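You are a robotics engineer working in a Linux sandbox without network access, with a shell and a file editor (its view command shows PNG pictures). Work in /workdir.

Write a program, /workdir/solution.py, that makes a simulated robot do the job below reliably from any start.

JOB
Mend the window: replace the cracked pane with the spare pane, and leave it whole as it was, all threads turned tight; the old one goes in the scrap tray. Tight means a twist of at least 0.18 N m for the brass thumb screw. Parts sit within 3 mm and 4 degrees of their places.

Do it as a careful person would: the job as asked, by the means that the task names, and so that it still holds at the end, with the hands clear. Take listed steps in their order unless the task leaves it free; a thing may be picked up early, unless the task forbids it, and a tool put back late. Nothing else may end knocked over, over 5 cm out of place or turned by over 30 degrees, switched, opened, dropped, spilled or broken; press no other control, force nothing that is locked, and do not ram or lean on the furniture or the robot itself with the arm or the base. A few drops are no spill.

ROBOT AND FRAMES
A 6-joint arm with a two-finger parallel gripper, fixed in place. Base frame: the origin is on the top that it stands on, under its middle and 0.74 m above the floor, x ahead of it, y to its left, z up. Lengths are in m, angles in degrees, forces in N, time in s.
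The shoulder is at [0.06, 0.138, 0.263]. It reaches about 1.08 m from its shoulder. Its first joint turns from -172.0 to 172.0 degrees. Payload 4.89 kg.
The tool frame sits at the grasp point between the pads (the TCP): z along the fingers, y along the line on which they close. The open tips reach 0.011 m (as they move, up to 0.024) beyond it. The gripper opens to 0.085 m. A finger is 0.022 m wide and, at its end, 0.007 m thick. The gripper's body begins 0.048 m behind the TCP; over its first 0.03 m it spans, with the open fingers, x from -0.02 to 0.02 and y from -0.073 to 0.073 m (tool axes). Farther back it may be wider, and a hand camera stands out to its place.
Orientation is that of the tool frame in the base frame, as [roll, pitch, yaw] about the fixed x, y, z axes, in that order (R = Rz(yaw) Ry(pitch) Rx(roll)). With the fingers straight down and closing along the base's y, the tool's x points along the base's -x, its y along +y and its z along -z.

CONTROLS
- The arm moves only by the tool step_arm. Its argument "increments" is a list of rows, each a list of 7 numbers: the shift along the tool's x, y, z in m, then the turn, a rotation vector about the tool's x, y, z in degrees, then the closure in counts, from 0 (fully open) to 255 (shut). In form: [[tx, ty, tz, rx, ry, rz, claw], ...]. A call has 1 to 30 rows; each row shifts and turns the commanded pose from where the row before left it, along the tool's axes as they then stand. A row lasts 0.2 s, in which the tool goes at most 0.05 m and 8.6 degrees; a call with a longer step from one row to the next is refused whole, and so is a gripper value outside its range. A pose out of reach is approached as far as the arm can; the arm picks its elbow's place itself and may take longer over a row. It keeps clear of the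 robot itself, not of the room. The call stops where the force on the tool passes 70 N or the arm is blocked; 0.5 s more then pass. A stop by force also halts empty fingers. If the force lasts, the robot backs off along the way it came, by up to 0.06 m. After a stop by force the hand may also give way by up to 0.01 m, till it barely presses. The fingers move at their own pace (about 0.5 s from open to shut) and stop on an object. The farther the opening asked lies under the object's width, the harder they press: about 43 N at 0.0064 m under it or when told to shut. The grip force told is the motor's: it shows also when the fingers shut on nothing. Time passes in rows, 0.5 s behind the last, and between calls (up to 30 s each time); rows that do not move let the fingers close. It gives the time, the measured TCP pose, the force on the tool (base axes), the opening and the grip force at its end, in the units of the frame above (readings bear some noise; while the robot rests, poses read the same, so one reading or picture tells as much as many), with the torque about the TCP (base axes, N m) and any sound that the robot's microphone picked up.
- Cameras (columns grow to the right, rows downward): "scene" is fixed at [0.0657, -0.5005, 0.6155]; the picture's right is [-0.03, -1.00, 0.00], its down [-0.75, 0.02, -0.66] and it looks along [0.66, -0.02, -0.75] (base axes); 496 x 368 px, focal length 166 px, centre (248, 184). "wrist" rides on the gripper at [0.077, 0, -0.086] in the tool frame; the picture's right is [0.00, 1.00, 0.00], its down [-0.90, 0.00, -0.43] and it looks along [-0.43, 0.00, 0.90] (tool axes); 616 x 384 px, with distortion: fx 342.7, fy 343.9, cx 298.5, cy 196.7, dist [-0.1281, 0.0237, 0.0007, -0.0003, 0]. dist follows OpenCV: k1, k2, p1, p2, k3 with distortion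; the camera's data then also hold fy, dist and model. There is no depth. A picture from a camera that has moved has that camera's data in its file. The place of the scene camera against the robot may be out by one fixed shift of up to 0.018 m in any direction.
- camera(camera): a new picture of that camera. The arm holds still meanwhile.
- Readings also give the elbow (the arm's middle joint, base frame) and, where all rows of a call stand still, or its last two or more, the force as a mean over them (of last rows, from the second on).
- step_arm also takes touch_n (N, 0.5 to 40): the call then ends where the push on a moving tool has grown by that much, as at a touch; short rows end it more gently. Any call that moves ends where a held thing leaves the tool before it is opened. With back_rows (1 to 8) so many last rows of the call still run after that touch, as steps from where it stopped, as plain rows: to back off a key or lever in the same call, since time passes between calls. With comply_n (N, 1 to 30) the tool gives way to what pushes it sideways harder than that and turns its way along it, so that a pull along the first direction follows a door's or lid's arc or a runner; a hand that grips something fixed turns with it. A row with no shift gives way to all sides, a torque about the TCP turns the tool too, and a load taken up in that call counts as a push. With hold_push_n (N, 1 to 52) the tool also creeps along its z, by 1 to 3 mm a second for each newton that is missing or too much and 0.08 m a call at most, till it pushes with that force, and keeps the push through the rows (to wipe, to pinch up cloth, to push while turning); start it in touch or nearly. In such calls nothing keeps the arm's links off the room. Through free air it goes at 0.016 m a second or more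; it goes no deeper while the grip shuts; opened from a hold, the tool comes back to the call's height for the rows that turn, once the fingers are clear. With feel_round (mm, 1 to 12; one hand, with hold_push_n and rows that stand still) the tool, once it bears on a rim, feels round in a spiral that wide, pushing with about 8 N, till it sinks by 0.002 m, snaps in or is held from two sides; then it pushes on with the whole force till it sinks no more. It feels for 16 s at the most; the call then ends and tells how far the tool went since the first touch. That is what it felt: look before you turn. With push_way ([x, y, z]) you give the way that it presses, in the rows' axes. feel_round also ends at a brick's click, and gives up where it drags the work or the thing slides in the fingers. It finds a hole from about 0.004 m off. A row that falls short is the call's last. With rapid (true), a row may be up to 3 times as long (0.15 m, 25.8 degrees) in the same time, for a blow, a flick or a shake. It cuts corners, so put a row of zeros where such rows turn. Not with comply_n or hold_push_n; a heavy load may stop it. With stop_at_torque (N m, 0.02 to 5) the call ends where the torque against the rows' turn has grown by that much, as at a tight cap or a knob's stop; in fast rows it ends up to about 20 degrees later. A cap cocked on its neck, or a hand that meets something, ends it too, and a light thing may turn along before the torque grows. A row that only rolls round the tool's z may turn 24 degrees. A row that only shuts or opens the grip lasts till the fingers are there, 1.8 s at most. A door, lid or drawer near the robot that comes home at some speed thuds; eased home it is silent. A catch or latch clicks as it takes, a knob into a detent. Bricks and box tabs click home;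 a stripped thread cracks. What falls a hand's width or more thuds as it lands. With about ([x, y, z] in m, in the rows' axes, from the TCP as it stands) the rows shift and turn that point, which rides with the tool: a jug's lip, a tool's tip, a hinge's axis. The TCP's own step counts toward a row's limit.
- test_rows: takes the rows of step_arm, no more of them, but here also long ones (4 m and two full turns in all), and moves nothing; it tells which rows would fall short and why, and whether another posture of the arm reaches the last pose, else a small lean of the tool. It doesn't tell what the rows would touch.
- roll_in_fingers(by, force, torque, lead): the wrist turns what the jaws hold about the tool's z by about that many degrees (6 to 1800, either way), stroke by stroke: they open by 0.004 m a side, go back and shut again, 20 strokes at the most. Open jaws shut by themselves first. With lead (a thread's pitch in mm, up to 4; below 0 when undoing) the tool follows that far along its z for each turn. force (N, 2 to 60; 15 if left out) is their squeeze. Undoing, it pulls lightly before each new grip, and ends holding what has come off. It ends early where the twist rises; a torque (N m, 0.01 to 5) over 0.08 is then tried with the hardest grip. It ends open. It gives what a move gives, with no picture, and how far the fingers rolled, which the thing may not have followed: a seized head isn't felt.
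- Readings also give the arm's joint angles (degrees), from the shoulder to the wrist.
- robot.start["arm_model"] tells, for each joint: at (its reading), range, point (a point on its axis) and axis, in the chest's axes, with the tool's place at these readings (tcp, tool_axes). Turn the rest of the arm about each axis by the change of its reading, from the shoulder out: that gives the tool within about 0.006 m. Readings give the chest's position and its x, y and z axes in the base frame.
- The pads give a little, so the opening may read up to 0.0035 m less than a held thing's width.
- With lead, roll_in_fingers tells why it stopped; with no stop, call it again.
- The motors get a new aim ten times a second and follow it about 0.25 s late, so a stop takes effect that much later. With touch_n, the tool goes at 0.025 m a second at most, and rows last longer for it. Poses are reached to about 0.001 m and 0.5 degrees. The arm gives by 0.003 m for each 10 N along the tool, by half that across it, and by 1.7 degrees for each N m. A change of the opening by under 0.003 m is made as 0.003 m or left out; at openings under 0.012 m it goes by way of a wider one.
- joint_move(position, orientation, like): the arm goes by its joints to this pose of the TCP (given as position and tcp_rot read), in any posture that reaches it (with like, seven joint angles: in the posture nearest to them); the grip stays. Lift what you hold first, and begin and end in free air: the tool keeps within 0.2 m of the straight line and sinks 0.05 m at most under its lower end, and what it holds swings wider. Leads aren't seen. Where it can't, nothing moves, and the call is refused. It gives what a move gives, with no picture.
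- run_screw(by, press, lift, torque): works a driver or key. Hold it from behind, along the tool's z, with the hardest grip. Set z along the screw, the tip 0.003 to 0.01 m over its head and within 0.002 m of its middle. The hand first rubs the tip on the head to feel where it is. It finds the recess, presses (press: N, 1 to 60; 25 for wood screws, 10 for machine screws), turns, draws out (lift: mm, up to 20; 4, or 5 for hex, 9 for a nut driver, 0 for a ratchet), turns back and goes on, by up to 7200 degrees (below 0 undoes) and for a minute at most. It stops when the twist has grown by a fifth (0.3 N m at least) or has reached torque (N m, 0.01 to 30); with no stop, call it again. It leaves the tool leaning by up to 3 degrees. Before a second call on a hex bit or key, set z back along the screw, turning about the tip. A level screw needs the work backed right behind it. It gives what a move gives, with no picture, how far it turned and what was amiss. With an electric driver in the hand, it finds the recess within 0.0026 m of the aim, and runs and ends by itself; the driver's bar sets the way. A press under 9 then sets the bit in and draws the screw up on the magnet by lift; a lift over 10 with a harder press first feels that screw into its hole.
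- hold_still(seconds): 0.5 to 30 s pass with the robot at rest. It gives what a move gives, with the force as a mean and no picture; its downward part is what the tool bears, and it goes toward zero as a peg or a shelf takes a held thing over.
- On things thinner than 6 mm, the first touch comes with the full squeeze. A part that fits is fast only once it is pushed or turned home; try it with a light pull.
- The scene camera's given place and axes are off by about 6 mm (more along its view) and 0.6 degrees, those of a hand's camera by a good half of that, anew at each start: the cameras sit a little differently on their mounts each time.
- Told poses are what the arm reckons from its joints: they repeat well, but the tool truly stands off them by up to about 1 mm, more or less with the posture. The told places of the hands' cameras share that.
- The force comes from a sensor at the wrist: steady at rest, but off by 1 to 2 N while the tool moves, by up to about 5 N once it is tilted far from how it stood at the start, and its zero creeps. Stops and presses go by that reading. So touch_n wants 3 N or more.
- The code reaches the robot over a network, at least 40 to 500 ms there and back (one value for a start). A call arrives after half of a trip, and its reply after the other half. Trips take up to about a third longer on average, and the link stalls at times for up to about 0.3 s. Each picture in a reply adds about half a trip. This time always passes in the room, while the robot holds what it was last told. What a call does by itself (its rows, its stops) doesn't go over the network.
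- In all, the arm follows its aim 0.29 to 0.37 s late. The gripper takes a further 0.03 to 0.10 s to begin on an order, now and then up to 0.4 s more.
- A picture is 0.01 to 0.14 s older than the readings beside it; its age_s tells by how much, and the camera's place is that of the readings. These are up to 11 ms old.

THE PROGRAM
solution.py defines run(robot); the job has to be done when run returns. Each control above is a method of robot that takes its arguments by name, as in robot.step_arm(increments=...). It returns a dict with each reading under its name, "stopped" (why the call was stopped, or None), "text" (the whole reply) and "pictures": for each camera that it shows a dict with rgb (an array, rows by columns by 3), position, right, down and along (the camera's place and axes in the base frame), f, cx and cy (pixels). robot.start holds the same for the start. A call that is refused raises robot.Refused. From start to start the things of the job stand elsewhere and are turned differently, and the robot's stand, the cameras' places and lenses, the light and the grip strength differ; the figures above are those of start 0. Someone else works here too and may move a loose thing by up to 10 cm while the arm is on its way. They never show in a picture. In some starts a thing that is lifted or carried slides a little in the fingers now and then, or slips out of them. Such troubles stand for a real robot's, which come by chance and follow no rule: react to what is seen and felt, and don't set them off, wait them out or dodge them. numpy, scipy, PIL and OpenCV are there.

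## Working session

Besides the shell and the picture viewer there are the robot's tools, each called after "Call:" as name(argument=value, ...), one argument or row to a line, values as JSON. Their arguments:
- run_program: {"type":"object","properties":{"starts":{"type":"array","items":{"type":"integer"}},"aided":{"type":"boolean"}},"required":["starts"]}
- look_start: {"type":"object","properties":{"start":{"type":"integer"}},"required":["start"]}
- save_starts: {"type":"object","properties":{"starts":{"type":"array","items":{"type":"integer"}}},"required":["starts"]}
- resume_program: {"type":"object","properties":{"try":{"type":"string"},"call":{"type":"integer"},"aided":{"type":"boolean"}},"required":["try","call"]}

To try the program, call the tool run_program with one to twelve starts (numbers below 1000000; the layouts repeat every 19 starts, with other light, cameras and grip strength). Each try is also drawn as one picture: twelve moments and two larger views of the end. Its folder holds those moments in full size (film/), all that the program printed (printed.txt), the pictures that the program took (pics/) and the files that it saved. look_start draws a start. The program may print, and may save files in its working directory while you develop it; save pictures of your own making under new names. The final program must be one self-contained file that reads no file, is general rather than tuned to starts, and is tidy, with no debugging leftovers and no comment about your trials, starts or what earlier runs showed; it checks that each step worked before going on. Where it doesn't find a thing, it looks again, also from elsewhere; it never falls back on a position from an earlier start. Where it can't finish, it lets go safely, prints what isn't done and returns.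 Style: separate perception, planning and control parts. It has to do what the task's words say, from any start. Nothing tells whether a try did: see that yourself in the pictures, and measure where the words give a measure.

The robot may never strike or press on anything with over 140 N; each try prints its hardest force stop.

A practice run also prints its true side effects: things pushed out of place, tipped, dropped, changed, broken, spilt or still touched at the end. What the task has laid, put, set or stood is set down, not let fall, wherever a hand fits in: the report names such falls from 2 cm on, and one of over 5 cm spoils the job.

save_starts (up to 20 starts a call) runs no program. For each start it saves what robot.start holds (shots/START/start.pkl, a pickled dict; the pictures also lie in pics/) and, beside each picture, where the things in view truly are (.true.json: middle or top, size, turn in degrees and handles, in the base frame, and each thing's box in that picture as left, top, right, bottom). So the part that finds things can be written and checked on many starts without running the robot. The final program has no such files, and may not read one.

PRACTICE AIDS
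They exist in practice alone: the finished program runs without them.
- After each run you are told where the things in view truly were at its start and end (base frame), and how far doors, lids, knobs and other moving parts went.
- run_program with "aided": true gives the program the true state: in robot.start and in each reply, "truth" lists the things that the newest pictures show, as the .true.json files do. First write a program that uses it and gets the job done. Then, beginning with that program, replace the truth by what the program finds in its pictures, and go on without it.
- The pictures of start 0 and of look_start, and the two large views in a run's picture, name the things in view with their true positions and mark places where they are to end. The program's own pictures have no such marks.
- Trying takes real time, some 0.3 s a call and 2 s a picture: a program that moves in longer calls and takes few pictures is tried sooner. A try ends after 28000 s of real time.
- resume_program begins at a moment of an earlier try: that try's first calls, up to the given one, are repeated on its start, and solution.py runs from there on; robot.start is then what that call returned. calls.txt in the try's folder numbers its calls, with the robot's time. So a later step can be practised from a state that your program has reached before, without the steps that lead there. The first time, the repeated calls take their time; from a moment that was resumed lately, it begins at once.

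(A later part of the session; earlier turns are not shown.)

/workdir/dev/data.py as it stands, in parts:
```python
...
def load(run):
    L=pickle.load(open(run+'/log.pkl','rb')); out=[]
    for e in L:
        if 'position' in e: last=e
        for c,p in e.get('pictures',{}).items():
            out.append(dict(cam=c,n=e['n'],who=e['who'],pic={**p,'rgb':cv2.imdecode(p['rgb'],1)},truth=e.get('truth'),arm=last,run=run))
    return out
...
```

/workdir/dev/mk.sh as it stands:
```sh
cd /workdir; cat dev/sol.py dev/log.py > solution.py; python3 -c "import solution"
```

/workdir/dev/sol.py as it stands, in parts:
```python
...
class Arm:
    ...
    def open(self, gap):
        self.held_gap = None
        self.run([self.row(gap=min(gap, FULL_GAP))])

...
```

```bash
cd /workdir && cat > dev/st.py <<'EOF'
import pickle,sys,numpy as np,re
for f in sys.argv[1:]:
    L=pickle.load(open(f+'/log.pkl','rb'))
    cnt=lambda *k,a=None: sum(all(x in e['who'] for x in k) and (a is None or a in e['args']) for e in L)
    pics=lambda k: sum(k in e['who'] and e['call']=='camera' for e in L)
    tw=[e['ft_torque'][2] for e in L if 'pull_up>turn' in e['who']]
    print('==',f,'calls',len(L),'t',[e['clock'] for e in L if 'clock' in e][-1],'grip',max(e.get('gripper_force',0) for e in L),'dabs pane',cnt('fit_spare','feel_into',a='touch_n'),'rail',cnt('refit_rail','feel_into',a='touch_n'),'slides',cnt('fit_spare','set_down>slide',a='touch_n'),'out',cnt('scrap_old','slide',a='touch_n'),'undo',cnt('undo>turn'),'start',cnt('start>turn'),'seek',pics('seek'),'meas',pics('measure'),'takes',cnt('take>grip'),'maxF %.0f'%max(np.linalg.norm(e.get('force',0)) for e in L),'tw',tw)
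    for e in L:
        if 'position' not in e: continue
        ex=[l for l in e['text'].split('\n') if not l.startswith(('clock','position','tcp_rot','force','ft_torque','finger_gap','gripper_force','joint','elbow','chest','mean f','hardest','stops so')) and 'as much as was asked' not in l and 'by the amount asked' not in l]
        if ex and e['n']: print('  ',e['n'],e['who'],ex)
EOF
sh dev/mk.sh
```

```text
(no output)
```

Call:
run_program(
  starts=[1,4,5,6,8,9,10,11,12,13,14,15],
  aided=true,
)

```text
start 1: the program ran to its end; ended at 833 s after 348 calls; force stops 0; side effects: none; picture: runs/016_start1/film.png
truly, at the start (base frame, m): glass pane middle [0.19, -0.63, 0.103], turned 90.0 degrees; spare pane middle [0.143, -0.318, 0.076], turned 81.0 degrees; sash head rail middle [0.19, -0.57, 0.177], turned 90.0 degrees; brass thumb screw middle [0.19, -0.699, 0.185], turned 90.0 degrees; brass thumb screw middle [0.19, -0.441, 0.185], turned 90.0 degrees; cracked pane middle [0.19, -0.51, 0.103], turned 90.0 degrees; tray top [0.17, -0.88, 0.004], turned 90.0 degrees
truly, at the end (base frame, m): glass pane middle [0.19, -0.63, 0.103], turned 90.0 degrees; spare pane middle [0.19, -0.51, 0.103], turned 90.0 degrees; sash head rail middle [0.19, -0.571, 0.177], turned 90.0 degrees; brass thumb screw middle [0.19, -0.699, 0.185], turned -25.0 degrees; brass thumb screw middle [0.19, -0.441, 0.184], turned -36.0 degrees; cracked pane middle [0.17, -0.914, 0.006], turned 0.0 degrees; tray top [0.17, -0.881, 0.004], turned 90.0 degrees; pane holder middle [0.144, -0.319, 0.02], turned 81.0 degrees; screw block middle [0.25, -0.28, 0.016], turned 90.0 degrees
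The window is mended.

start 4: the program ran to its end; ended at 858 s after 349 calls; force stops 0; side effects: none; picture: runs/016_start4/film.png
truly, at the start (base frame, m): glass pane middle [0.34, -0.58, 0.103], turned 90.0 degrees; spare pane middle [0.194, -0.345, 0.076], turned 86.0 degrees; sash head rail middle [0.34, -0.52, 0.177], turned 90.0 degrees; brass thumb screw middle [0.34, -0.649, 0.185], turned 90.0 degrees; brass thumb screw middle [0.34, -0.391, 0.185], turned 90.0 degrees; cracked pane middle [0.34, -0.46, 0.103], turned 90.0 degrees; tray top [0.32, -0.83, 0.004], turned 90.0 degrees; window sash leaflet middle [0.018, -0.876, 0.133], turned 78.0 degrees
truly, at the end (base frame, m): glass pane middle [0.34, -0.58, 0.103], turned 90.0 degrees; spare pane middle [0.34, -0.46, 0.103], turned 90.0 degrees; sash head rail middle [0.34, -0.52, 0.177], turned 90.0 degrees; brass thumb screw middle [0.34, -0.649, 0.185], turned -35.0 degrees; brass thumb screw middle [0.34, -0.391, 0.185], turned -24.0 degrees; cracked pane middle [0.32, -0.864, 0.006], turned -180.0 degrees; tray top [0.32, -0.831, 0.004], turned 90.0 degrees; scrap tray middle [0.32, -0.831, 0.018], turned 90.0 degrees
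The window is mended.

start 5: the program ran to its end; ended at 773 s after 357 calls; force stops 0; side effects: none; picture: runs/016_start5/film.png
truly, at the start (base frame, m): glass pane middle [0.289, -0.629, 0.103], turned 90.0 degrees; spare pane middle [0.168, -0.302, 0.076], turned 108.0 degrees; sash head rail middle [0.289, -0.569, 0.177], turned 90.0 degrees; brass thumb screw middle [0.289, -0.698, 0.184], turned 90.0 degrees; brass thumb screw middle [0.289, -0.44, 0.184], turned 90.0 degrees; cracked pane middle [0.289, -0.509, 0.103], turned 90.0 degrees; tray top [0.269, -0.879, 0.004], turned 90.0 degrees
truly, at the end (base frame, m): glass pane middle [0.289, -0.629, 0.103], turned 90.0 degrees; spare pane middle [0.289, -0.509, 0.103], turned 90.0 degrees; sash head rail middle [0.289, -0.57, 0.177], turned 90.0 degrees; brass thumb screw middle [0.289, -0.698, 0.184], turned -27.0 degrees; brass thumb screw middle [0.289, -0.44, 0.184], turned -41.0 degrees; cracked pane middle [0.267, -0.914, 0.006], turned 180.0 degrees; tray top [0.269, -0.881, 0.004], turned 90.0 degrees; screw block middle [0.349, -0.279, 0.016], turned 90.0 degrees; pane holder middle [0.17, -0.302, 0.02], turned 108.0 degrees
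The window is mended.

start 6: the program ran to its end; ended at 798 s after 349 calls; force stops 0; side effects: none; picture: runs/016_start6/film.png
truly, at the start (base frame, m): glass pane middle [0.11, 0.63, 0.103], turned -90.0 degrees; spare pane middle [0.274, 0.258, 0.076], turned -107.0 degrees; sash head rail middle [0.11, 0.57, 0.177], turned -90.0 degrees; brass thumb screw middle [0.11, 0.699, 0.185], turned -90.0 degrees; brass thumb screw middle [0.11, 0.441, 0.185], turned -90.0 degrees; cracked pane middle [0.11, 0.51, 0.103], turned -90.0 degrees; tray top [0.13, 0.88, 0.004], turned -90.0 degrees
truly, at the end (base frame, m): glass pane middle [0.11, 0.63, 0.103], turned -90.0 degrees; spare pane middle [0.11, 0.51, 0.103], turned -90.0 degrees; sash head rail middle [0.11, 0.571, 0.177], turned -90.0 degrees; brass thumb screw middle [0.11, 0.699, 0.185], turned 152.0 degrees; brass thumb screw middle [0.11, 0.441, 0.184], turned 143.0 degrees; cracked pane middle [0.131, 0.914, 0.006], turned -180.0 degrees; tray top [0.13, 0.881, 0.004], turned -90.0 degrees; screw block middle [0.05, 0.28, 0.016], turned -90.0 degrees; pane holder middle [0.273, 0.258, 0.02], turned -107.0 degrees
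The window is mended.

start 8: the program ran to its end; ended at 903 s after 360 calls; force stops 0; side effects: none; picture: runs/016_start8/film.png
truly, at the start (base frame, m): glass pane middle [0.29, -0.58, 0.103], turned 90.0 degrees; spare pane middle [0.251, -0.252, 0.076], turned 98.0 degrees; sash head rail middle [0.29, -0.52, 0.177], turned 90.0 degrees; brass thumb screw middle [0.29, -0.649, 0.184], turned 90.0 degrees; brass thumb screw middle [0.29, -0.391, 0.184], turned 90.0 degrees; cracked pane middle [0.29, -0.46, 0.103], turned 90.0 degrees; tray top [0.27, -0.83, 0.004], turned 90.0 degrees
truly, at the end (base frame, m): glass pane middle [0.29, -0.58, 0.103], turned 90.0 degrees; spare pane middle [0.29, -0.46, 0.103], turned 90.0 degrees; sash head rail middle [0.29, -0.52, 0.177], turned 90.0 degrees; brass thumb screw middle [0.29, -0.649, 0.184], turned -53.0 degrees; brass thumb screw middle [0.29, -0.391, 0.184], turned -43.0 degrees; cracked pane middle [0.269, -0.863, 0.006], turned 180.0 degrees; tray top [0.27, -0.831, 0.004], turned 90.0 degrees; scrap tray middle [0.27, -0.831, 0.017], turned 90.0 degrees
The window is mended.

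start 9: the program ran to its end; ended at 832 s after 350 calls; force stops 0; side effects: none; picture: runs/016_start9/film.png
truly, at the start (base frame, m): glass pane middle [0.289, -0.629, 0.103], turned 90.0 degrees; spare pane middle [0.101, -0.343, 0.076], turned 98.0 degrees; sash head rail middle [0.289, -0.569, 0.177], turned 90.0 degrees; brass thumb screw middle [0.289, -0.698, 0.184], turned 90.0 degrees; brass thumb screw middle [0.289, -0.44, 0.184], turned 90.0 degrees; cracked pane middle [0.289, -0.509, 0.103], turned 90.0 degrees; tray top [0.269, -0.879, 0.004], turned 90.0 degrees
truly, at the end (base frame, m): glass pane middle [0.289, -0.629, 0.103], turned 90.0 degrees; spare pane middle [0.289, -0.51, 0.103], turned 90.0 degrees; sash head rail middle [0.289, -0.57, 0.177], turned 90.0 degrees; brass thumb screw middle [0.289, -0.698, 0.184], turned -37.0 degrees; brass thumb screw middle [0.289, -0.44, 0.184], turned -30.0 degrees; cracked pane middle [0.267, -0.913, 0.006], turned -180.0 degrees; tray top [0.269, -0.881, 0.004], turned 90.0 degrees; scrap tray middle [0.269, -0.881, 0.017], turned 90.0 degrees; window sash leaflet middle [0.013, -0.814, 0.133], turned 82.0 degrees
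The window is mended.

start 10: the program ran to its end; ended at 969 s after 368 calls; force stops 0; side effects: none; picture: runs/016_start10/film.png
truly, at the start (base frame, m): glass pane middle [0.239, -0.58, 0.103], turned 90.0 degrees; spare pane middle [0.142, -0.31, 0.076], turned 94.0 degrees; sash head rail middle [0.239, -0.52, 0.177], turned 90.0 degrees; brass thumb screw middle [0.239, -0.649, 0.185], turned 90.0 degrees; brass thumb screw middle [0.239, -0.391, 0.185], turned 90.0 degrees; cracked pane middle [0.239, -0.46, 0.103], turned 90.0 degrees; tray top [0.219, -0.83, 0.004], turned 90.0 degrees
truly, at the end (base frame, m): glass pane middle [0.239, -0.58, 0.103], turned 90.0 degrees; spare pane middle [0.239, -0.459, 0.103], turned 90.0 degrees; sash head rail middle [0.239, -0.52, 0.177], turned 90.0 degrees; brass thumb screw middle [0.239, -0.649, 0.185], turned -32.0 degrees; brass thumb screw middle [0.239, -0.391, 0.185], turned -46.0 degrees; cracked pane middle [0.216, -0.864, 0.006], turned 180.0 degrees; tray top [0.219, -0.831, 0.004], turned 90.0 degrees; pane holder middle [0.142, -0.31, 0.02], turned 95.0 degrees; screw block middle [0.299, -0.23, 0.016], turned 90.0 degrees
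The window is mended.

start 11: the program ran to its end; ended at 877 s after 348 calls; force stops 0; side effects: none; picture: runs/016_start11/film.png
truly, at the start (base frame, m): glass pane middle [0.289, -0.629, 0.103], turned 90.0 degrees; spare pane middle [0.183, -0.275, 0.076], turned 110.0 degrees; sash head rail middle [0.289, -0.569, 0.177], turned 90.0 degrees; brass thumb screw middle [0.289, -0.698, 0.184], turned 90.0 degrees; brass thumb screw middle [0.289, -0.44, 0.184], turned 90.0 degrees; cracked pane middle [0.289, -0.509, 0.103], turned 90.0 degrees; tray top [0.269, -0.879, 0.004], turned 90.0 degrees
truly, at the end (base frame, m): glass pane middle [0.289, -0.629, 0.103], turned 90.0 degrees; spare pane middle [0.288, -0.509, 0.103], turned 90.0 degrees; sash head rail middle [0.289, -0.569, 0.177], turned 90.0 degrees; brass thumb screw middle [0.289, -0.698, 0.184], turned -39.0 degrees; brass thumb screw middle [0.289, -0.44, 0.184], turned -29.0 degrees; cracked pane middle [0.266, -0.913, 0.006], turned 180.0 degrees; tray top [0.269, -0.88, 0.004], turned 90.0 degrees; scrap tray middle [0.269, -0.88, 0.017], turned 90.0 degrees; window sash leaflet middle [0.003, -0.891, 0.133], turned 75.0 degrees
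The window is mended.

start 12: the program ran to its end; ended at 798 s after 348 calls; force stops 0; side effects: none; picture: runs/016_start12/film.png
truly, at the start (base frame, m): glass pane middle [0.453, 0.085, 0.103], turned -135.0 degrees; spare pane middle [0.312, -0.285, 0.076], turned -150.0 degrees; sash head rail middle [0.41, 0.042, 0.177], turned -135.0 degrees; brass thumb screw middle [0.501, 0.134, 0.185], turned -135.0 degrees; brass thumb screw middle [0.319, -0.049, 0.185], turned -135.0 degrees; cracked pane middle [0.368, 0.0, 0.103], turned -135.0 degrees; tray top [0.643, 0.247, 0.004], turned -135.0 degrees
truly, at the end (base frame, m): glass pane middle [0.453, 0.085, 0.103], turned -135.0 degrees; spare pane middle [0.368, 0.0, 0.103], turned -135.0 degrees; sash head rail middle [0.41, 0.042, 0.177], turned -135.0 degrees; brass thumb screw middle [0.501, 0.134, 0.185], turned 101.0 degrees; brass thumb screw middle [0.319, -0.049, 0.184], turned 94.0 degrees; cracked pane middle [0.669, 0.27, 0.006], turned 135.0 degrees; tray top [0.645, 0.249, 0.004], turned -135.0 degrees; screw block middle [0.163, -0.12, 0.016], turned -135.0 degrees; pane holder middle [0.311, -0.284, 0.02], turned -150.0 degrees
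The window is mended.

start 13: the program ran to its end; ended at 795 s after 356 calls; force stops 0; side effects: none; picture: runs/016_start13/film.png
truly, at the start (base frame, m): glass pane middle [0.34, -0.58, 0.103], turned 90.0 degrees; spare pane middle [0.16, -0.343, 0.076], turned 128.0 degrees; sash head rail middle [0.34, -0.52, 0.177], turned 90.0 degrees; brass thumb screw middle [0.34, -0.649, 0.185], turned 90.0 degrees; brass thumb screw middle [0.34, -0.391, 0.185], turned 90.0 degrees; cracked pane middle [0.34, -0.46, 0.103], turned 90.0 degrees; tray top [0.32, -0.83, 0.004], turned 90.0 degrees
truly, at the end (base frame, m): glass pane middle [0.34, -0.58, 0.103], turned 90.0 degrees; spare pane middle [0.34, -0.46, 0.103], turned 90.0 degrees; sash head rail middle [0.34, -0.52, 0.177], turned 90.0 degrees; brass thumb screw middle [0.34, -0.649, 0.185], turned -31.0 degrees; brass thumb screw middle [0.34, -0.391, 0.185], turned -44.0 degrees; cracked pane middle [0.32, -0.865, 0.006], turned -180.0 degrees; tray top [0.32, -0.832, 0.004], turned 90.0 degrees; screw block middle [0.4, -0.23, 0.016], turned 90.0 degrees; pane holder middle [0.16, -0.343, 0.02], turned 128.0 degrees
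The window is mended.

start 14: the program ran to its end; ended at 869 s after 353 calls; force stops 0; side effects: none; picture: runs/016_start14/film.png
truly, at the start (base frame, m): glass pane middle [0.29, -0.63, 0.103], turned 90.0 degrees; spare pane middle [0.115, -0.33, 0.076], turned 58.0 degrees; sash head rail middle [0.29, -0.57, 0.177], turned 90.0 degrees; brass thumb screw middle [0.29, -0.699, 0.184], turned 90.0 degrees; brass thumb screw middle [0.29, -0.441, 0.184], turned 90.0 degrees; cracked pane middle [0.29, -0.51, 0.103], turned 90.0 degrees; tray top [0.27, -0.88, 0.004], turned 90.0 degrees; screw block middle [0.35, -0.28, 0.016], turned 90.0 degrees
truly, at the end (base frame, m): glass pane middle [0.29, -0.63, 0.103], turned 90.0 degrees; spare pane middle [0.29, -0.51, 0.103], turned 90.0 degrees; sash head rail middle [0.29, -0.57, 0.177], turned 90.0 degrees; brass thumb screw middle [0.29, -0.699, 0.184], turned -31.0 degrees; brass thumb screw middle [0.29, -0.441, 0.184], turned -48.0 degrees; cracked pane middle [0.269, -0.913, 0.006], turned 180.0 degrees; tray top [0.27, -0.881, 0.004], turned 90.0 degrees; screw block middle [0.35, -0.28, 0.016], turned 90.0 degrees; pane holder middle [0.116, -0.33, 0.02], turned 58.0 degrees
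The window is mended.

start 15: the program ran to its end; ended at 867 s after 344 calls; force stops 0; side effects: none; picture: runs/016_start15/film.png
truly, at the start (base frame, m): glass pane middle [0.34, -0.58, 0.103], turned 90.0 degrees; spare pane middle [0.27, -0.237, 0.076], turned 108.0 degrees; sash head rail middle [0.34, -0.52, 0.177], turned 90.0 degrees; brass thumb screw middle [0.34, -0.649, 0.185], turned 90.0 degrees; brass thumb screw middle [0.34, -0.391, 0.185], turned 90.0 degrees; cracked pane middle [0.34, -0.46, 0.103], turned 90.0 degrees; tray top [0.32, -0.83, 0.004], turned 90.0 degrees; screw block middle [0.4, -0.23, 0.016], turned 90.0 degrees
truly, at the end (base frame, m): glass pane middle [0.34, -0.58, 0.103], turned 90.0 degrees; spare pane middle [0.34, -0.46, 0.103], turned 90.0 degrees; sash head rail middle [0.34, -0.52, 0.177], turned 90.0 degrees; brass thumb screw middle [0.34, -0.649, 0.185], turned -41.0 degrees; brass thumb screw middle [0.34, -0.391, 0.185], turned -27.0 degrees; cracked pane middle [0.318, -0.864, 0.006], turned 180.0 degrees; tray top [0.32, -0.832, 0.004], turned 90.0 degrees; scrap tray middle [0.32, -0.832, 0.018], turned 90.0 degrees
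The window is mended.
```

```bash
cd /workdir && python3 dev/st.py runs/016_* && python3 dev/inhand.py runs/016_* | cut -c1-220
```

```text
== runs/016_start1 calls 349 t 833.0 grip 36.4 dabs pane 2 rail 2 slides 5 out 4 undo 14 start 4 seek 0 meas 8 takes 4 maxF 10 tw [0.3, 0.41, 0.2, 0.36, 0.28, 0.31]
== runs/016_start10 calls 369 t 969.0 grip 38.4 dabs pane 2 rail 2 slides 5 out 4 undo 14 start 4 seek 0 meas 12 takes 4 maxF 13 tw [0.4, 0.24, 0.24, 0.09, 0.15, 0.41, 0.34, 0.2, 0.32, 0.44, 0.19, 0.15, 0.25, 0.3, 0.37, 0.4]
== runs/016_start11 calls 349 t 876.9 grip 42.3 dabs pane 2 rail 2 slides 5 out 4 undo 14 start 4 seek 0 meas 10 takes 4 maxF 10 tw [0.34, 0.4, 0.45, 0.28, 0.47, 0.17]
== runs/016_start12 calls 349 t 797.5 grip 30.6 dabs pane 2 rail 2 slides 5 out 4 undo 14 start 4 seek 0 meas 8 takes 4 maxF 13 tw [0.2, 0.09, 0.25, 0.28, 0.38, 0.27, 0.38, 0.22]
== runs/016_start13 calls 357 t 795.2 grip 31.4 dabs pane 2 rail 2 slides 5 out 4 undo 14 start 4 seek 0 meas 9 takes 4 maxF 9 tw [0.35, 0.3, 0.3, 0.27, 0.14, 0.31, 0.38, 0.32]
== runs/016_start14 calls 354 t 868.5 grip 40.3 dabs pane 2 rail 2 slides 5 out 4 undo 14 start 4 seek 0 meas 8 takes 4 maxF 10 tw [0.3, 0.24, 0.15, 0.34, 0.39, 0.26, 0.28, 0.03, 0.29, 0.31, 0.43]
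== runs/016_start15 calls 345 t 866.8 grip 39.3 dabs pane 2 rail 2 slides 5 out 4 undo 14 start 4 seek 0 meas 8 takes 4 maxF 13 tw [0.32, 0.48, 0.09, 0.38, 0.35, 0.35]
== runs/016_start4 calls 350 t 857.5 grip 36.4 dabs pane 2 rail 2 slides 5 out 4 undo 14 start 4 seek 0 meas 8 takes 4 maxF 10 tw [0.15, 0.3, 0.33, 0.25, 0.35, 0.33, 0.2]
== runs/016_start5 calls 358 t 773.2 grip 30.8 dabs pane 2 rail 2 slides 5 out 4 undo 14 start 4 seek 0 meas 8 takes 4 maxF 13 tw [0.33, 0.2, 0.24, 0.29, 0.35, 0.21, 0.3, 0.26, 0.26, 0.25, 0.05, 0.34, 0.4, 0.28]
== runs/016_start6 calls 350 t 797.8 grip 38.5 dabs pane 2 rail 2 slides 5 out 4 undo 14 start 4 seek 0 meas 8 takes 4 maxF 10 tw [0.39, 0.32, 0.36, 0.33, 0.25, 0.35, 0.48]
== runs/016_start8 calls 361 t 903.0 grip 34.4 dabs pane 2 rail 2 slides 5 out 4 undo 14 start 4 seek 0 meas 8 takes 4 maxF 11 tw [0.3, 0.2, 0.23, 0.25, 0.32, 0.34, 0.25, 0.31, 0.22, 0.15, 0.25, 0.04, 0.31, 0.28, 0.22, 0.16, 0.22, 0.29, 0.32, 0.32]
== runs/016_start9 calls 351 t 832.1 grip 36.5 dabs pane 2 rail 2 slides 5 out 4 undo 14 start 4 seek 0 meas 8 takes 4 maxF 10 tw [0.31, 0.32, 0.17, 0.37, 0.26, 0.37, 0.25]
== runs/016_start1
   183 431.4 MOVED pane holder [ 0.141 -0.318  0.02 ] [ 0.144 -0.319  0.02 ] 81.0 0 tcp [ 0.1436 -0.3181  0.1249]
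   186 440.7 spare pane was [ 0.1 -0.  48.9] inhand [-0.4 -0.4 54.6] tilt 0 z 0.3326 [0.214, 0.343] grip 31.8
== runs/016_start10
== runs/016_start11
== runs/016_start12
== runs/016_start13
== runs/016_start14
   225 562.0 sash head rail was [-0.6 -0.6  9. ] inhand [-1.7 -0.7 10.4] tilt 0 z 0.1874 [0.162, 0.192] grip 39.8
== runs/016_start15
   178 453.3 MOVED pane holder [ 0.268 -0.238  0.02 ] [ 0.271 -0.237  0.02 ] 108.0 0 tcp [ 0.2708 -0.2364  0.1247]
== runs/016_start4
   157 386.5 cracked pane was [ 0.  -0.8 57.4] inhand [ 1.1  0.7 57.6] tilt 15 z 0.3398 [0.222, 0.347] grip 31.7
== runs/016_start5
   157 347.2 cracked pane was [ 0.3 -0.1 57.8] inhand [ 0.2 -0.1 56.5] tilt 0 z 0.3385 [0.217, 0.346] grip 25.9
   183 401.8 MOVED pane holder [ 0.167 -0.303  0.02 ] [ 0.17  -0.302  0.02 ] 108.0 0 tcp [ 0.17   -0.3017  0.1243]
== runs/016_start6
== runs/016_start8
   155 391.5 cracked pane was [-2.1  0.2 57.6] inhand [-0.8 -1.5 57.6] tilt 15 z 0.3392 [0.221, 0.347] grip 30.7
   178 454.2 MOVED pane holder [ 0.249 -0.252  0.02 ] [ 0.252 -0.252  0.02 ] 98.0 0 tcp [ 0.2516 -0.2498  0.1242]
== runs/016_start9
   157 373.9 cracked pane was [ 0.8  0.2 57.1] inhand [-1.5  0.4 57.7] tilt 0 z 0.3407 [0.219, 0.348] grip 32.6
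```

View /workdir/runs/016_start12/film.png

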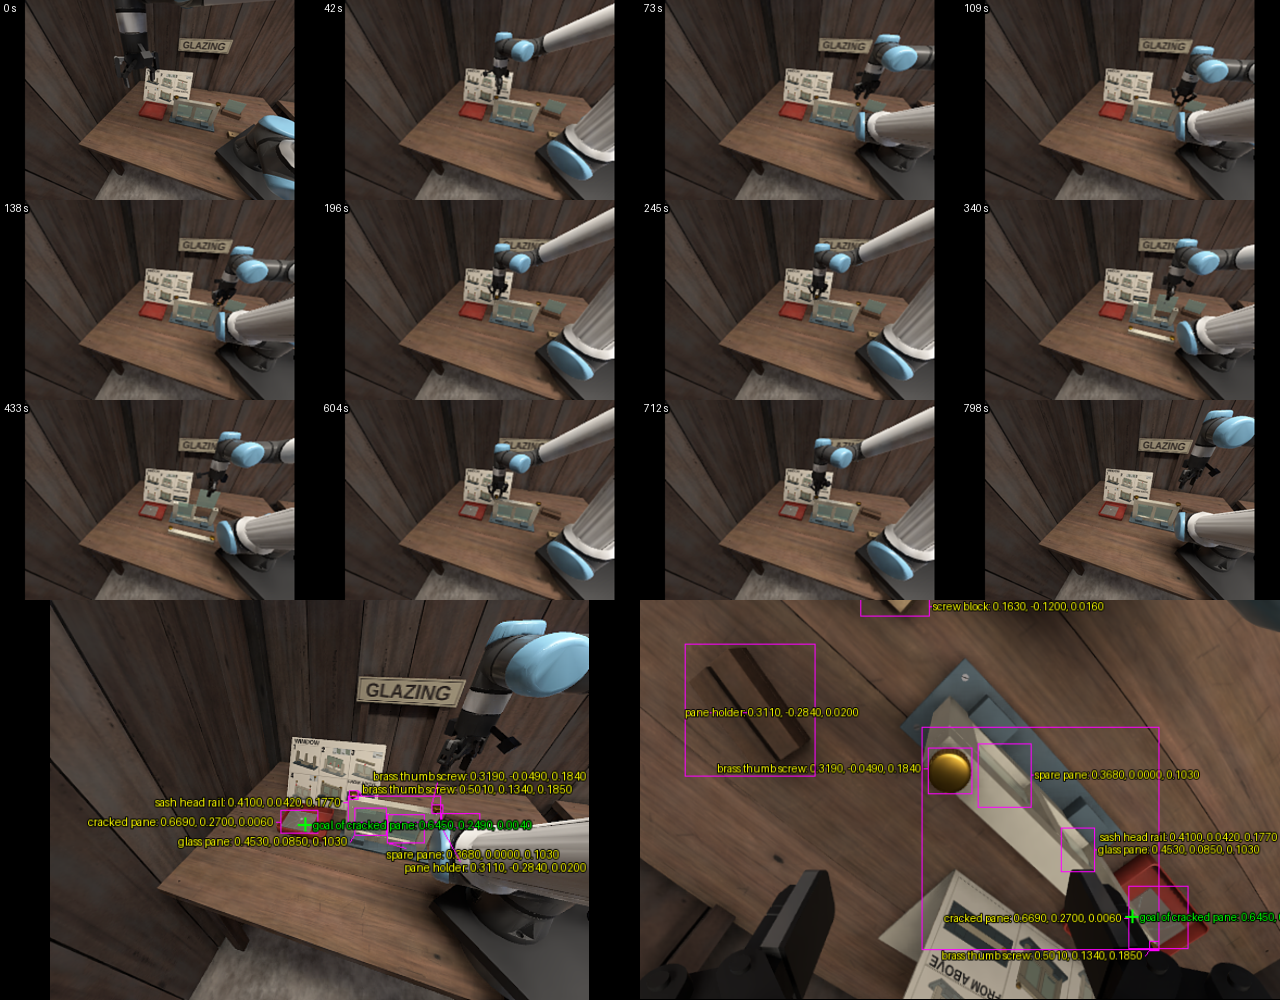

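Call:
run_program(
  starts=[0,2,3,7,16,17,18,21,26,22,23,24],
  aided=true,
)

```text
start 0: the program ran to its end; ended at 882 s after 345 calls; force stops 0; side effects: none; picture: runs/017_start0/film.png
truly, at the start (base frame, m): glass pane middle [0.34, -0.58, 0.103], turned 90.0 degrees; spare pane middle [0.314, -0.188, 0.076], turned 100.0 degrees; sash head rail middle [0.34, -0.52, 0.177], turned 90.0 degrees; brass thumb screw middle [0.34, -0.649, 0.185], turned 90.0 degrees; brass thumb screw middle [0.34, -0.391, 0.185], turned 90.0 degrees; cracked pane middle [0.34, -0.46, 0.103], turned 90.0 degrees; tray top [0.32, -0.83, 0.004], turned 90.0 degrees
truly, at the end (base frame, m): glass pane middle [0.34, -0.58, 0.103], turned 90.0 degrees; spare pane middle [0.339, -0.46, 0.103], turned 90.0 degrees; sash head rail middle [0.34, -0.521, 0.177], turned 90.0 degrees; brass thumb screw middle [0.34, -0.649, 0.185], turned -47.0 degrees; brass thumb screw middle [0.34, -0.391, 0.185], turned -35.0 degrees; cracked pane middle [0.318, -0.864, 0.006], turned -180.0 degrees; tray top [0.32, -0.832, 0.004], turned 90.0 degrees; scrap tray middle [0.32, -0.832, 0.018], turned 90.0 degrees
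The window is mended.

start 2: the program ran to its end; ended at 886 s after 341 calls; force stops 0; side effects: none; picture: runs/017_start2/film.png
truly, at the start (base frame, m): glass pane middle [0.523, 0.156, 0.103], turned -135.0 degrees; spare pane middle [0.443, -0.2, 0.076], turned -147.0 degrees; sash head rail middle [0.481, 0.113, 0.177], turned -135.0 degrees; brass thumb screw middle [0.572, 0.204, 0.185], turned -135.0 degrees; brass thumb screw middle [0.39, 0.022, 0.185], turned -135.0 degrees; cracked pane middle [0.438, 0.071, 0.103], turned -135.0 degrees; tray top [0.714, 0.318, 0.004], turned -135.0 degrees
truly, at the end (base frame, m): glass pane middle [0.523, 0.156, 0.103], turned -135.0 degrees; spare pane middle [0.438, 0.07, 0.103], turned -135.0 degrees; sash head rail middle [0.481, 0.113, 0.177], turned -135.0 degrees; brass thumb screw middle [0.572, 0.204, 0.184], turned 99.0 degrees; brass thumb screw middle [0.39, 0.022, 0.185], turned 110.0 degrees; cracked pane middle [0.738, 0.342, 0.006], turned 135.0 degrees; tray top [0.715, 0.319, 0.004], turned -135.0 degrees; scrap tray middle [0.715, 0.319, 0.018], turned -135.0 degrees
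The window is mended.

start 3: the program ran to its end; ended at 780 s after 348 calls; force stops 0; side effects: none; picture: runs/017_start3/film.png
truly, at the start (base frame, m): glass pane middle [0.34, -0.58, 0.103], turned 90.0 degrees; spare pane middle [0.253, -0.182, 0.076], turned 98.0 degrees; sash head rail middle [0.34, -0.52, 0.177], turned 90.0 degrees; brass thumb screw middle [0.34, -0.649, 0.185], turned 90.0 degrees; brass thumb screw middle [0.34, -0.391, 0.185], turned 90.0 degrees; cracked pane middle [0.34, -0.46, 0.103], turned 90.0 degrees; tray top [0.32, -0.83, 0.004], turned 90.0 degrees
truly, at the end (base frame, m): glass pane middle [0.34, -0.58, 0.103], turned 90.0 degrees; spare pane middle [0.34, -0.461, 0.103], turned 90.0 degrees; sash head rail middle [0.34, -0.52, 0.177], turned 90.0 degrees; brass thumb screw middle [0.34, -0.649, 0.185], turned -40.0 degrees; brass thumb screw middle [0.34, -0.391, 0.185], turned -25.0 degrees; cracked pane middle [0.315, -0.864, 0.006], turned 180.0 degrees; tray top [0.32, -0.832, 0.004], turned 90.0 degrees; scrap tray middle [0.32, -0.832, 0.018], turned 90.0 degrees
The window is mended.

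start 7: the program ran to its end; ended at 765 s after 343 calls; force stops 0; side effects: none; picture: runs/017_start7/film.png
truly, at the start (base frame, m): glass pane middle [0.29, -0.63, 0.103], turned 90.0 degrees; spare pane middle [0.124, -0.3, 0.076], turned 55.0 degrees; sash head rail middle [0.29, -0.57, 0.177], turned 90.0 degrees; brass thumb screw middle [0.29, -0.699, 0.184], turned 90.0 degrees; brass thumb screw middle [0.29, -0.441, 0.184], turned 90.0 degrees; cracked pane middle [0.29, -0.51, 0.103], turned 90.0 degrees; tray top [0.27, -0.88, 0.004], turned 90.0 degrees
truly, at the end (base frame, m): glass pane middle [0.29, -0.63, 0.103], turned 90.0 degrees; spare pane middle [0.29, -0.509, 0.103], turned 90.0 degrees; sash head rail middle [0.29, -0.57, 0.177], turned 90.0 degrees; brass thumb screw middle [0.29, -0.699, 0.184], turned -36.0 degrees; brass thumb screw middle [0.29, -0.441, 0.184], turned -27.0 degrees; cracked pane middle [0.269, -0.914, 0.006], turned 180.0 degrees; tray top [0.27, -0.881, 0.004], turned 90.0 degrees; scrap tray middle [0.27, -0.881, 0.017], turned 90.0 degrees; window sash leaflet middle [0.022, -0.95, 0.133], turned 90.0 degrees
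The window is mended.

start 16: the program ran to its end; ended at 795 s after 343 calls; force stops 0; side effects: none; picture: runs/017_start16/film.png
truly, at the start (base frame, m): glass pane middle [0.29, -0.63, 0.103], turned 90.0 degrees; spare pane middle [0.185, -0.288, 0.076], turned 73.0 degrees; sash head rail middle [0.29, -0.57, 0.177], turned 90.0 degrees; brass thumb screw middle [0.29, -0.699, 0.184], turned 90.0 degrees; brass thumb screw middle [0.29, -0.441, 0.184], turned 90.0 degrees; cracked pane middle [0.29, -0.51, 0.103], turned 90.0 degrees; tray top [0.27, -0.88, 0.004], turned 90.0 degrees; window sash leaflet middle [-0.029, -0.856, 0.133], turned 77.0 degrees
truly, at the end (base frame, m): glass pane middle [0.29, -0.63, 0.103], turned 90.0 degrees; spare pane middle [0.29, -0.51, 0.103], turned 90.0 degrees; sash head rail middle [0.29, -0.57, 0.177], turned 90.0 degrees; brass thumb screw middle [0.29, -0.699, 0.184], turned -35.0 degrees; brass thumb screw middle [0.29, -0.441, 0.184], turned -31.0 degrees; cracked pane middle [0.271, -0.914, 0.006], turned -180.0 degrees; tray top [0.27, -0.881, 0.004], turned 90.0 degrees; scrap tray middle [0.27, -0.881, 0.017], turned 90.0 degrees; window sash leaflet middle [-0.029, -0.856, 0.133], turned 77.0 degrees
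The window is mended.

start 17: the program ran to its end; ended at 773 s after 354 calls; force stops 0; side effects: none; picture: runs/017_start17/film.png
truly, at the start (base frame, m): glass pane middle [0.29, -0.63, 0.103], turned 90.0 degrees; spare pane middle [0.269, -0.24, 0.076], turned 104.0 degrees; sash head rail middle [0.29, -0.57, 0.177], turned 90.0 degrees; brass thumb screw middle [0.29, -0.699, 0.184], turned 90.0 degrees; brass thumb screw middle [0.29, -0.441, 0.184], turned 90.0 degrees; cracked pane middle [0.29, -0.51, 0.103], turned 90.0 degrees; tray top [0.27, -0.88, 0.004], turned 90.0 degrees
truly, at the end (base frame, m): glass pane middle [0.29, -0.63, 0.103], turned 90.0 degrees; spare pane middle [0.29, -0.51, 0.103], turned 90.0 degrees; sash head rail middle [0.29, -0.569, 0.177], turned 90.0 degrees; brass thumb screw middle [0.29, -0.699, 0.184], turned -46.0 degrees; brass thumb screw middle [0.29, -0.441, 0.184], turned -51.0 degrees; cracked pane middle [0.268, -0.914, 0.006], turned 180.0 degrees; tray top [0.27, -0.881, 0.004], turned 90.0 degrees; window sash leaflet middle [0.061, -0.86, 0.133], turned 92.0 degrees; scrap tray middle [0.27, -0.881, 0.017], turned 90.0 degrees
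The window is mended.

start 18: the program ran to its end; ended at 781 s after 357 calls; force stops 0; side effects: none; picture: runs/017_start18/film.png
truly, at the start (base frame, m): glass pane middle [0.29, -0.63, 0.103], turned 90.0 degrees; spare pane middle [0.202, -0.306, 0.076], turned 112.0 degrees; sash head rail middle [0.29, -0.57, 0.177], turned 90.0 degrees; brass thumb screw middle [0.29, -0.699, 0.184], turned 90.0 degrees; brass thumb screw middle [0.29, -0.441, 0.184], turned 90.0 degrees; cracked pane middle [0.29, -0.51, 0.103], turned 90.0 degrees; tray top [0.27, -0.88, 0.004], turned 90.0 degrees; window sash leaflet middle [-0.043, -0.825, 0.133], turned 73.0 degrees
truly, at the end (base frame, m): glass pane middle [0.29, -0.63, 0.103], turned 90.0 degrees; spare pane middle [0.29, -0.51, 0.103], turned 90.0 degrees; sash head rail middle [0.29, -0.57, 0.177], turned 90.0 degrees; brass thumb screw middle [0.29, -0.699, 0.184], turned -44.0 degrees; brass thumb screw middle [0.29, -0.441, 0.184], turned -40.0 degrees; cracked pane middle [0.267, -0.914, 0.006], turned 180.0 degrees; tray top [0.27, -0.882, 0.004], turned 90.0 degrees; scrap tray middle [0.27, -0.882, 0.017], turned 90.0 degrees; window sash leaflet middle [-0.043, -0.825, 0.133], turned 73.0 degrees
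The window is mended.

start 21: the program ran to its end; ended at 772 s after 357 calls; force stops 0; side effects: none; picture: runs/017_start21/film.png
truly, at the start (base frame, m): glass pane middle [0.523, 0.156, 0.103], turned -135.0 degrees; spare pane middle [0.443, -0.2, 0.076], turned -147.0 degrees; sash head rail middle [0.481, 0.113, 0.177], turned -135.0 degrees; brass thumb screw middle [0.572, 0.204, 0.185], turned -135.0 degrees; brass thumb screw middle [0.39, 0.022, 0.185], turned -135.0 degrees; cracked pane middle [0.438, 0.071, 0.103], turned -135.0 degrees; tray top [0.714, 0.318, 0.004], turned -135.0 degrees; pane holder middle [0.444, -0.202, 0.02], turned -147.0 degrees
truly, at the end (base frame, m): glass pane middle [0.523, 0.156, 0.103], turned -135.0 degrees; spare pane middle [0.438, 0.071, 0.103], turned -135.0 degrees; sash head rail middle [0.481, 0.114, 0.177], turned -135.0 degrees; brass thumb screw middle [0.572, 0.204, 0.184], turned 87.0 degrees; brass thumb screw middle [0.39, 0.022, 0.185], turned 114.0 degrees; cracked pane middle [0.739, 0.341, 0.006], turned 135.0 degrees; tray top [0.715, 0.319, 0.004], turned -135.0 degrees; scrap tray middle [0.715, 0.319, 0.018], turned -135.0 degrees
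The window is mended.

start 26: the program ran to its end; ended at 809 s after 350 calls; force stops 0; side effects: none; picture: runs/017_start26/film.png
truly, at the start (base frame, m): glass pane middle [0.289, -0.629, 0.103], turned 90.0 degrees; spare pane middle [0.122, -0.3, 0.076], turned 55.0 degrees; sash head rail middle [0.289, -0.569, 0.177], turned 90.0 degrees; brass thumb screw middle [0.289, -0.698, 0.184], turned 90.0 degrees; brass thumb screw middle [0.289, -0.44, 0.184], turned 90.0 degrees; cracked pane middle [0.289, -0.509, 0.103], turned 90.0 degrees; tray top [0.269, -0.879, 0.004], turned 90.0 degrees
truly, at the end (base frame, m): glass pane middle [0.289, -0.629, 0.103], turned 90.0 degrees; spare pane middle [0.289, -0.509, 0.103], turned 90.0 degrees; sash head rail middle [0.289, -0.57, 0.177], turned 90.0 degrees; brass thumb screw middle [0.289, -0.698, 0.184], turned -36.0 degrees; brass thumb screw middle [0.289, -0.44, 0.184], turned -36.0 degrees; cracked pane middle [0.269, -0.914, 0.006], turned 180.0 degrees; tray top [0.269, -0.881, 0.004], turned 90.0 degrees; scrap tray middle [0.269, -0.881, 0.017], turned 90.0 degrees; window sash leaflet middle [0.021, -0.95, 0.133], turned 90.0 degrees
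The window is mended.

start 22: the program ran to its end; ended at 808 s after 359 calls; force stops 0; side effects: none; picture: runs/017_start22/film.png
truly, at the start (base frame, m): glass pane middle [0.34, -0.58, 0.103], turned 90.0 degrees; spare pane middle [0.253, -0.182, 0.076], turned 98.0 degrees; sash head rail middle [0.34, -0.52, 0.177], turned 90.0 degrees; brass thumb screw middle [0.34, -0.649, 0.185], turned 90.0 degrees; brass thumb screw middle [0.34, -0.391, 0.185], turned 90.0 degrees; cracked pane middle [0.34, -0.46, 0.103], turned 90.0 degrees; tray top [0.32, -0.83, 0.004], turned 90.0 degrees
truly, at the end (base frame, m): glass pane middle [0.34, -0.58, 0.103], turned 90.0 degrees; spare pane middle [0.34, -0.46, 0.103], turned 90.0 degrees; sash head rail middle [0.34, -0.52, 0.177], turned 90.0 degrees; brass thumb screw middle [0.34, -0.649, 0.185], turned -49.0 degrees; brass thumb screw middle [0.34, -0.391, 0.185], turned -30.0 degrees; cracked pane middle [0.32, -0.864, 0.006], turned -180.0 degrees; tray top [0.32, -0.831, 0.004], turned 90.0 degrees; scrap tray middle [0.32, -0.831, 0.018], turned 90.0 degrees
The window is mended.

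start 23: the program ran to its end; ended at 897 s after 347 calls; force stops 0; side effects: none; picture: runs/017_start23/film.png
truly, at the start (base frame, m): glass pane middle [0.34, -0.58, 0.103], turned 90.0 degrees; spare pane middle [0.194, -0.345, 0.076], turned 86.0 degrees; sash head rail middle [0.34, -0.52, 0.177], turned 90.0 degrees; brass thumb screw middle [0.34, -0.649, 0.185], turned 90.0 degrees; brass thumb screw middle [0.34, -0.391, 0.185], turned 90.0 degrees; cracked pane middle [0.34, -0.46, 0.103], turned 90.0 degrees; tray top [0.32, -0.83, 0.004], turned 90.0 degrees
truly, at the end (base frame, m): glass pane middle [0.34, -0.58, 0.103], turned 90.0 degrees; spare pane middle [0.34, -0.46, 0.103], turned 90.0 degrees; sash head rail middle [0.34, -0.521, 0.177], turned 90.0 degrees; brass thumb screw middle [0.34, -0.649, 0.185], turned -41.0 degrees; brass thumb screw middle [0.34, -0.391, 0.185], turned -39.0 degrees; cracked pane middle [0.32, -0.864, 0.006], turned -180.0 degrees; tray top [0.32, -0.831, 0.004], turned 90.0 degrees; scrap tray middle [0.32, -0.831, 0.018], turned 90.0 degrees
The window is mended.

start 24: the program ran to its end; ended at 862 s after 371 calls; force stops 0; side effects: none; picture: runs/017_start24/film.png
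truly, at the start (base frame, m): glass pane middle [0.29, -0.63, 0.103], turned 90.0 degrees; spare pane middle [0.17, -0.303, 0.076], turned 108.0 degrees; sash head rail middle [0.29, -0.57, 0.177], turned 90.0 degrees; brass thumb screw middle [0.29, -0.699, 0.184], turned 90.0 degrees; brass thumb screw middle [0.29, -0.441, 0.184], turned 90.0 degrees; cracked pane middle [0.29, -0.51, 0.103], turned 90.0 degrees; tray top [0.27, -0.88, 0.004], turned 90.0 degrees; pane holder middle [0.168, -0.303, 0.02], turned 108.0 degrees
truly, at the end (base frame, m): glass pane middle [0.29, -0.63, 0.103], turned 90.0 degrees; spare pane middle [0.29, -0.51, 0.103], turned 90.0 degrees; sash head rail middle [0.29, -0.57, 0.177], turned 90.0 degrees; brass thumb screw middle [0.29, -0.699, 0.184], turned -44.0 degrees; brass thumb screw middle [0.29, -0.441, 0.184], turned -34.0 degrees; cracked pane middle [0.267, -0.914, 0.006], turned 180.0 degrees; tray top [0.27, -0.881, 0.004], turned 90.0 degrees; scrap tray middle [0.27, -0.881, 0.017], turned 90.0 degrees; window sash leaflet middle [0.018, -0.832, 0.133], turned 98.0 degrees
The window is mended.
```

```bash
cd /workdir && python3 dev/st.py runs/017_* | cut -c1-260 && python3 dev/inhand.py runs/017_* | cut -c1-200; python3 - <<'EOF'
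import pickle
L=pickle.load(open('/workdir/runs/016_start12/log.pkl','rb'))
seen={}
for e in L:
    for t in e.get('truth',[]): seen[t['name']]=t
for k in seen:
    if 'tray' in k or 'thumb' in k or 'cracked' in k: print({a:b for a,b in seen[k].items() if a!='box'})
EOF
```

```text
== runs/017_start0 calls 346 t 881.5 grip 43.7 dabs pane 2 rail 2 slides 5 out 4 undo 14 start 4 seek 0 meas 8 takes 4 maxF 13 tw [0.46, 0.25, 0.34, 0.38, 0.31, 0.39]
== runs/017_start16 calls 344 t 795.0 grip 32.4 dabs pane 2 rail 2 slides 5 out 4 undo 14 start 4 seek 0 meas 8 takes 4 maxF 11 tw [0.13, 0.41, 0.42, 0.22, 0.39, 0.4]
== runs/017_start17 calls 355 t 773.1 grip 34.5 dabs pane 2 rail 2 slides 5 out 4 undo 14 start 4 seek 0 meas 10 takes 4 maxF 13 tw [0.35, 0.16, 0.41, 0.37, 0.24, 0.29]
== runs/017_start18 calls 358 t 780.6 grip 30.5 dabs pane 2 rail 2 slides 5 out 4 undo 14 start 4 seek 0 meas 8 takes 4 maxF 13 tw [0.28, 0.42, 0.13, 0.24, 0.19, 0.33, 0.34, 0.32, 0.27, 0.34, 0.18, 0.12, 0.28, 0.3, 0.33, 0.39]
== runs/017_start2 calls 342 t 886.2 grip 30.3 dabs pane 2 rail 2 slides 5 out 4 undo 14 start 4 seek 0 meas 8 takes 4 maxF 10 tw [0.39, 0.38, 0.22, 0.29, 0.39, 0.38]
== runs/017_start21 calls 358 t 772.2 grip 35.3 dabs pane 2 rail 2 slides 5 out 4 undo 14 start 4 seek 0 meas 8 takes 4 maxF 10 tw [0.32, 0.33, 0.28, 0.19, 0.29, 0.31, 0.26, 0.19, 0.24, 0.29, 0.06, 0.36, 0.28, 0.19, 0.24, 0.36, 0.34]
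== runs/017_start22 calls 360 t 807.8 grip 38.3 dabs pane 2 rail 1 slides 5 out 3 undo 14 start 4 seek 0 meas 8 takes 4 maxF 9 tw [0.14, 0.33, 0.3, 0.13, 0.1, 0.27, 0.33, 0.28, 0.32, 0.23, 0.17, 0.33, 0.38]
== runs/017_start23 calls 348 t 896.6 grip 32.6 dabs pane 2 rail 2 slides 5 out 4 undo 14 start 4 seek 0 meas 8 takes 4 maxF 10 tw [0.16, 0.1, 0.29, 0.32, 0.43, 0.27, 0.38, 0.1, 0.25, 0.31, 0.34]
== runs/017_start24 calls 372 t 861.5 grip 40.5 dabs pane 2 rail 2 slides 5 out 4 undo 14 start 4 seek 0 meas 10 takes 5 maxF 12 tw [0.3, 0.27, 0.16, 0.36, 0.3, 0.21, 0.22, 0.3, 0.36, 0.39, 0.12, 0.37, 0.3, 0.19, 0.23, 0.26, 0.31, 0.38]
   214 refit_rail>persist>attempt>take>slide>line>follow ['stopped in row 10: the held thing left the tool; the commanded pose is now the measured one']
== runs/017_start26 calls 351 t 809.0 grip 44.4 dabs pane 2 rail 2 slides 5 out 4 undo 14 start 4 seek 0 meas 10 takes 4 maxF 14 tw [0.32, 0.55, 0.28, 0.4, 0.51]
== runs/017_start3 calls 349 t 779.8 grip 36.4 dabs pane 2 rail 2 slides 5 out 4 undo 14 start 4 seek 0 meas 8 takes 4 maxF 14 tw [0.24, 0.38, 0.29, 0.28, 0.37, 0.27, 0.2, 0.26, 0.3, 0.34, 0.34]
== runs/017_start7 calls 344 t 764.9 grip 33.6 dabs pane 2 rail 2 slides 5 out 4 undo 14 start 4 seek 0 meas 8 takes 4 maxF 11 tw [0.28, 0.28, 0.34, 0.21, 0.34, 0.38]
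== runs/017_start0
   157 412.0 cracked pane was [-1.   0.8 57.6] inhand [-1.2 -1.  56.6] tilt 15 z 0.1214 [0.004, 0.129] grip 39.0
   178 465.5 MOVED pane holder [ 0.313 -0.188  0.02 ] [ 0.316 -0.188  0.02 ] 100.0 0 tcp [ 0.3152 -0.1877  0.1241]
== runs/017_start16
   151 348.0 cracked pane was [-0.8  0.2 57.3] inhand [-0.3  0.3 62.1] tilt 0 z 0.2491 [0.123, 0.252] grip 28.9
== runs/017_start17
   189 417.8 MOVED pane holder [ 0.268 -0.24   0.02 ] [ 0.271 -0.239  0.02 ] 104.0 0 tcp [ 0.2706 -0.2394  0.124 ]
== runs/017_start18
   151 330.5 cracked pane was [-0.4 -0.  57.4] inhand [ 0.7  0.3 68.1] tilt 0 z 0.2041 [0.072, 0.2] grip 26.7
   160 346.8 cracked pane was [ 0.7  0.3 68.1] inhand [ 0.9  0.1 71.5] tilt 15 z 0.3391 [0.208, 0.333] grip 26.2
== runs/017_start2
   152 395.6 cracked pane was [-0.8 -1.  57.5] inhand [-0.2  1.1 57.3] tilt 1 z 0.3403 [0.219, 0.348] grip 26.8
== runs/017_start21
   149 320.1 cracked pane was [ 0.2 -0.1 57.7] inhand [ 0.4 -0.1 68. ] tilt 0 z 0.205 [0.073, 0.201] grip 31.1
   158 343.9 cracked pane was [ 0.4 -0.1 68. ] inhand [-0.   1.4 67.6] tilt 15 z 0.1319 [0.004, 0.129] grip 31.0
== runs/017_start22
   182 413.2 MOVED pane holder [ 0.251 -0.182  0.02 ] [ 0.254 -0.181  0.02 ] 98.0 0 tcp [ 0.2543 -0.1815  0.1245]
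   220 500.1 sash head rail was [-0.5  0.2  9.8] inhand [-0.6 -0.3 26. ] tilt 0 z 0.062 [0.021, 0.051] grip 37.5
== runs/017_start23
   177 462.9 MOVED pane holder [ 0.192 -0.345  0.02 ] [ 0.195 -0.345  0.02 ] 86.0 0 tcp [ 0.1955 -0.3449  0.1246]
== runs/017_start24
   153 358.9 cracked pane was [-0.7 -0.3 57.6] inhand [ 0.2  0.2 63.9] tilt 0 z 0.3409 [0.213, 0.341] grip 36.5
   214 ['stopped in row 10: the held thing left the tool; the commanded pose is now the measured one']
   214 LEFT sash head rail [ 0.43  -0.571  0.015] 91.0 0 tcp [ 0.4298 -0.5711  0.0624]
== runs/017_start26
== runs/017_start3
== runs/017_start7
   156 353.1 cracked pane was [ 0.  -0.1 57.5] inhand [ 0.   1.4 57.9] tilt 15 z 0.1223 [0.004, 0.129] grip 29.6
{'name': 'brass thumb screw', 'centre': [0.319, -0.049, 0.184], 'size': [0.028, 0.028, 0.057], 'yaw': 94.0, 'tilt': 0, 'foot_top_z': [0.156, 0.213]}
{'name': 'cracked pane', 'centre': [0.669, 0.27, 0.006], 'size': [0.11, 0.004, 0.128], 'yaw': 135.0, 'tilt': 90, 'foot_top_z': [0.004, 0.008]}
{'name': 'tray', 'top': [0.645, 0.249, 0.004], 'size': [0.194, 0.164], 'yaw': -135.0}
{'name': 'scrap tray', 'centre': [0.645, 0.249, 0.018], 'size': [0.2, 0.17, 0.035], 'yaw': -135.0, 'tilt': 0, 'foot_top_z': [0.0, 0.035]}
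```

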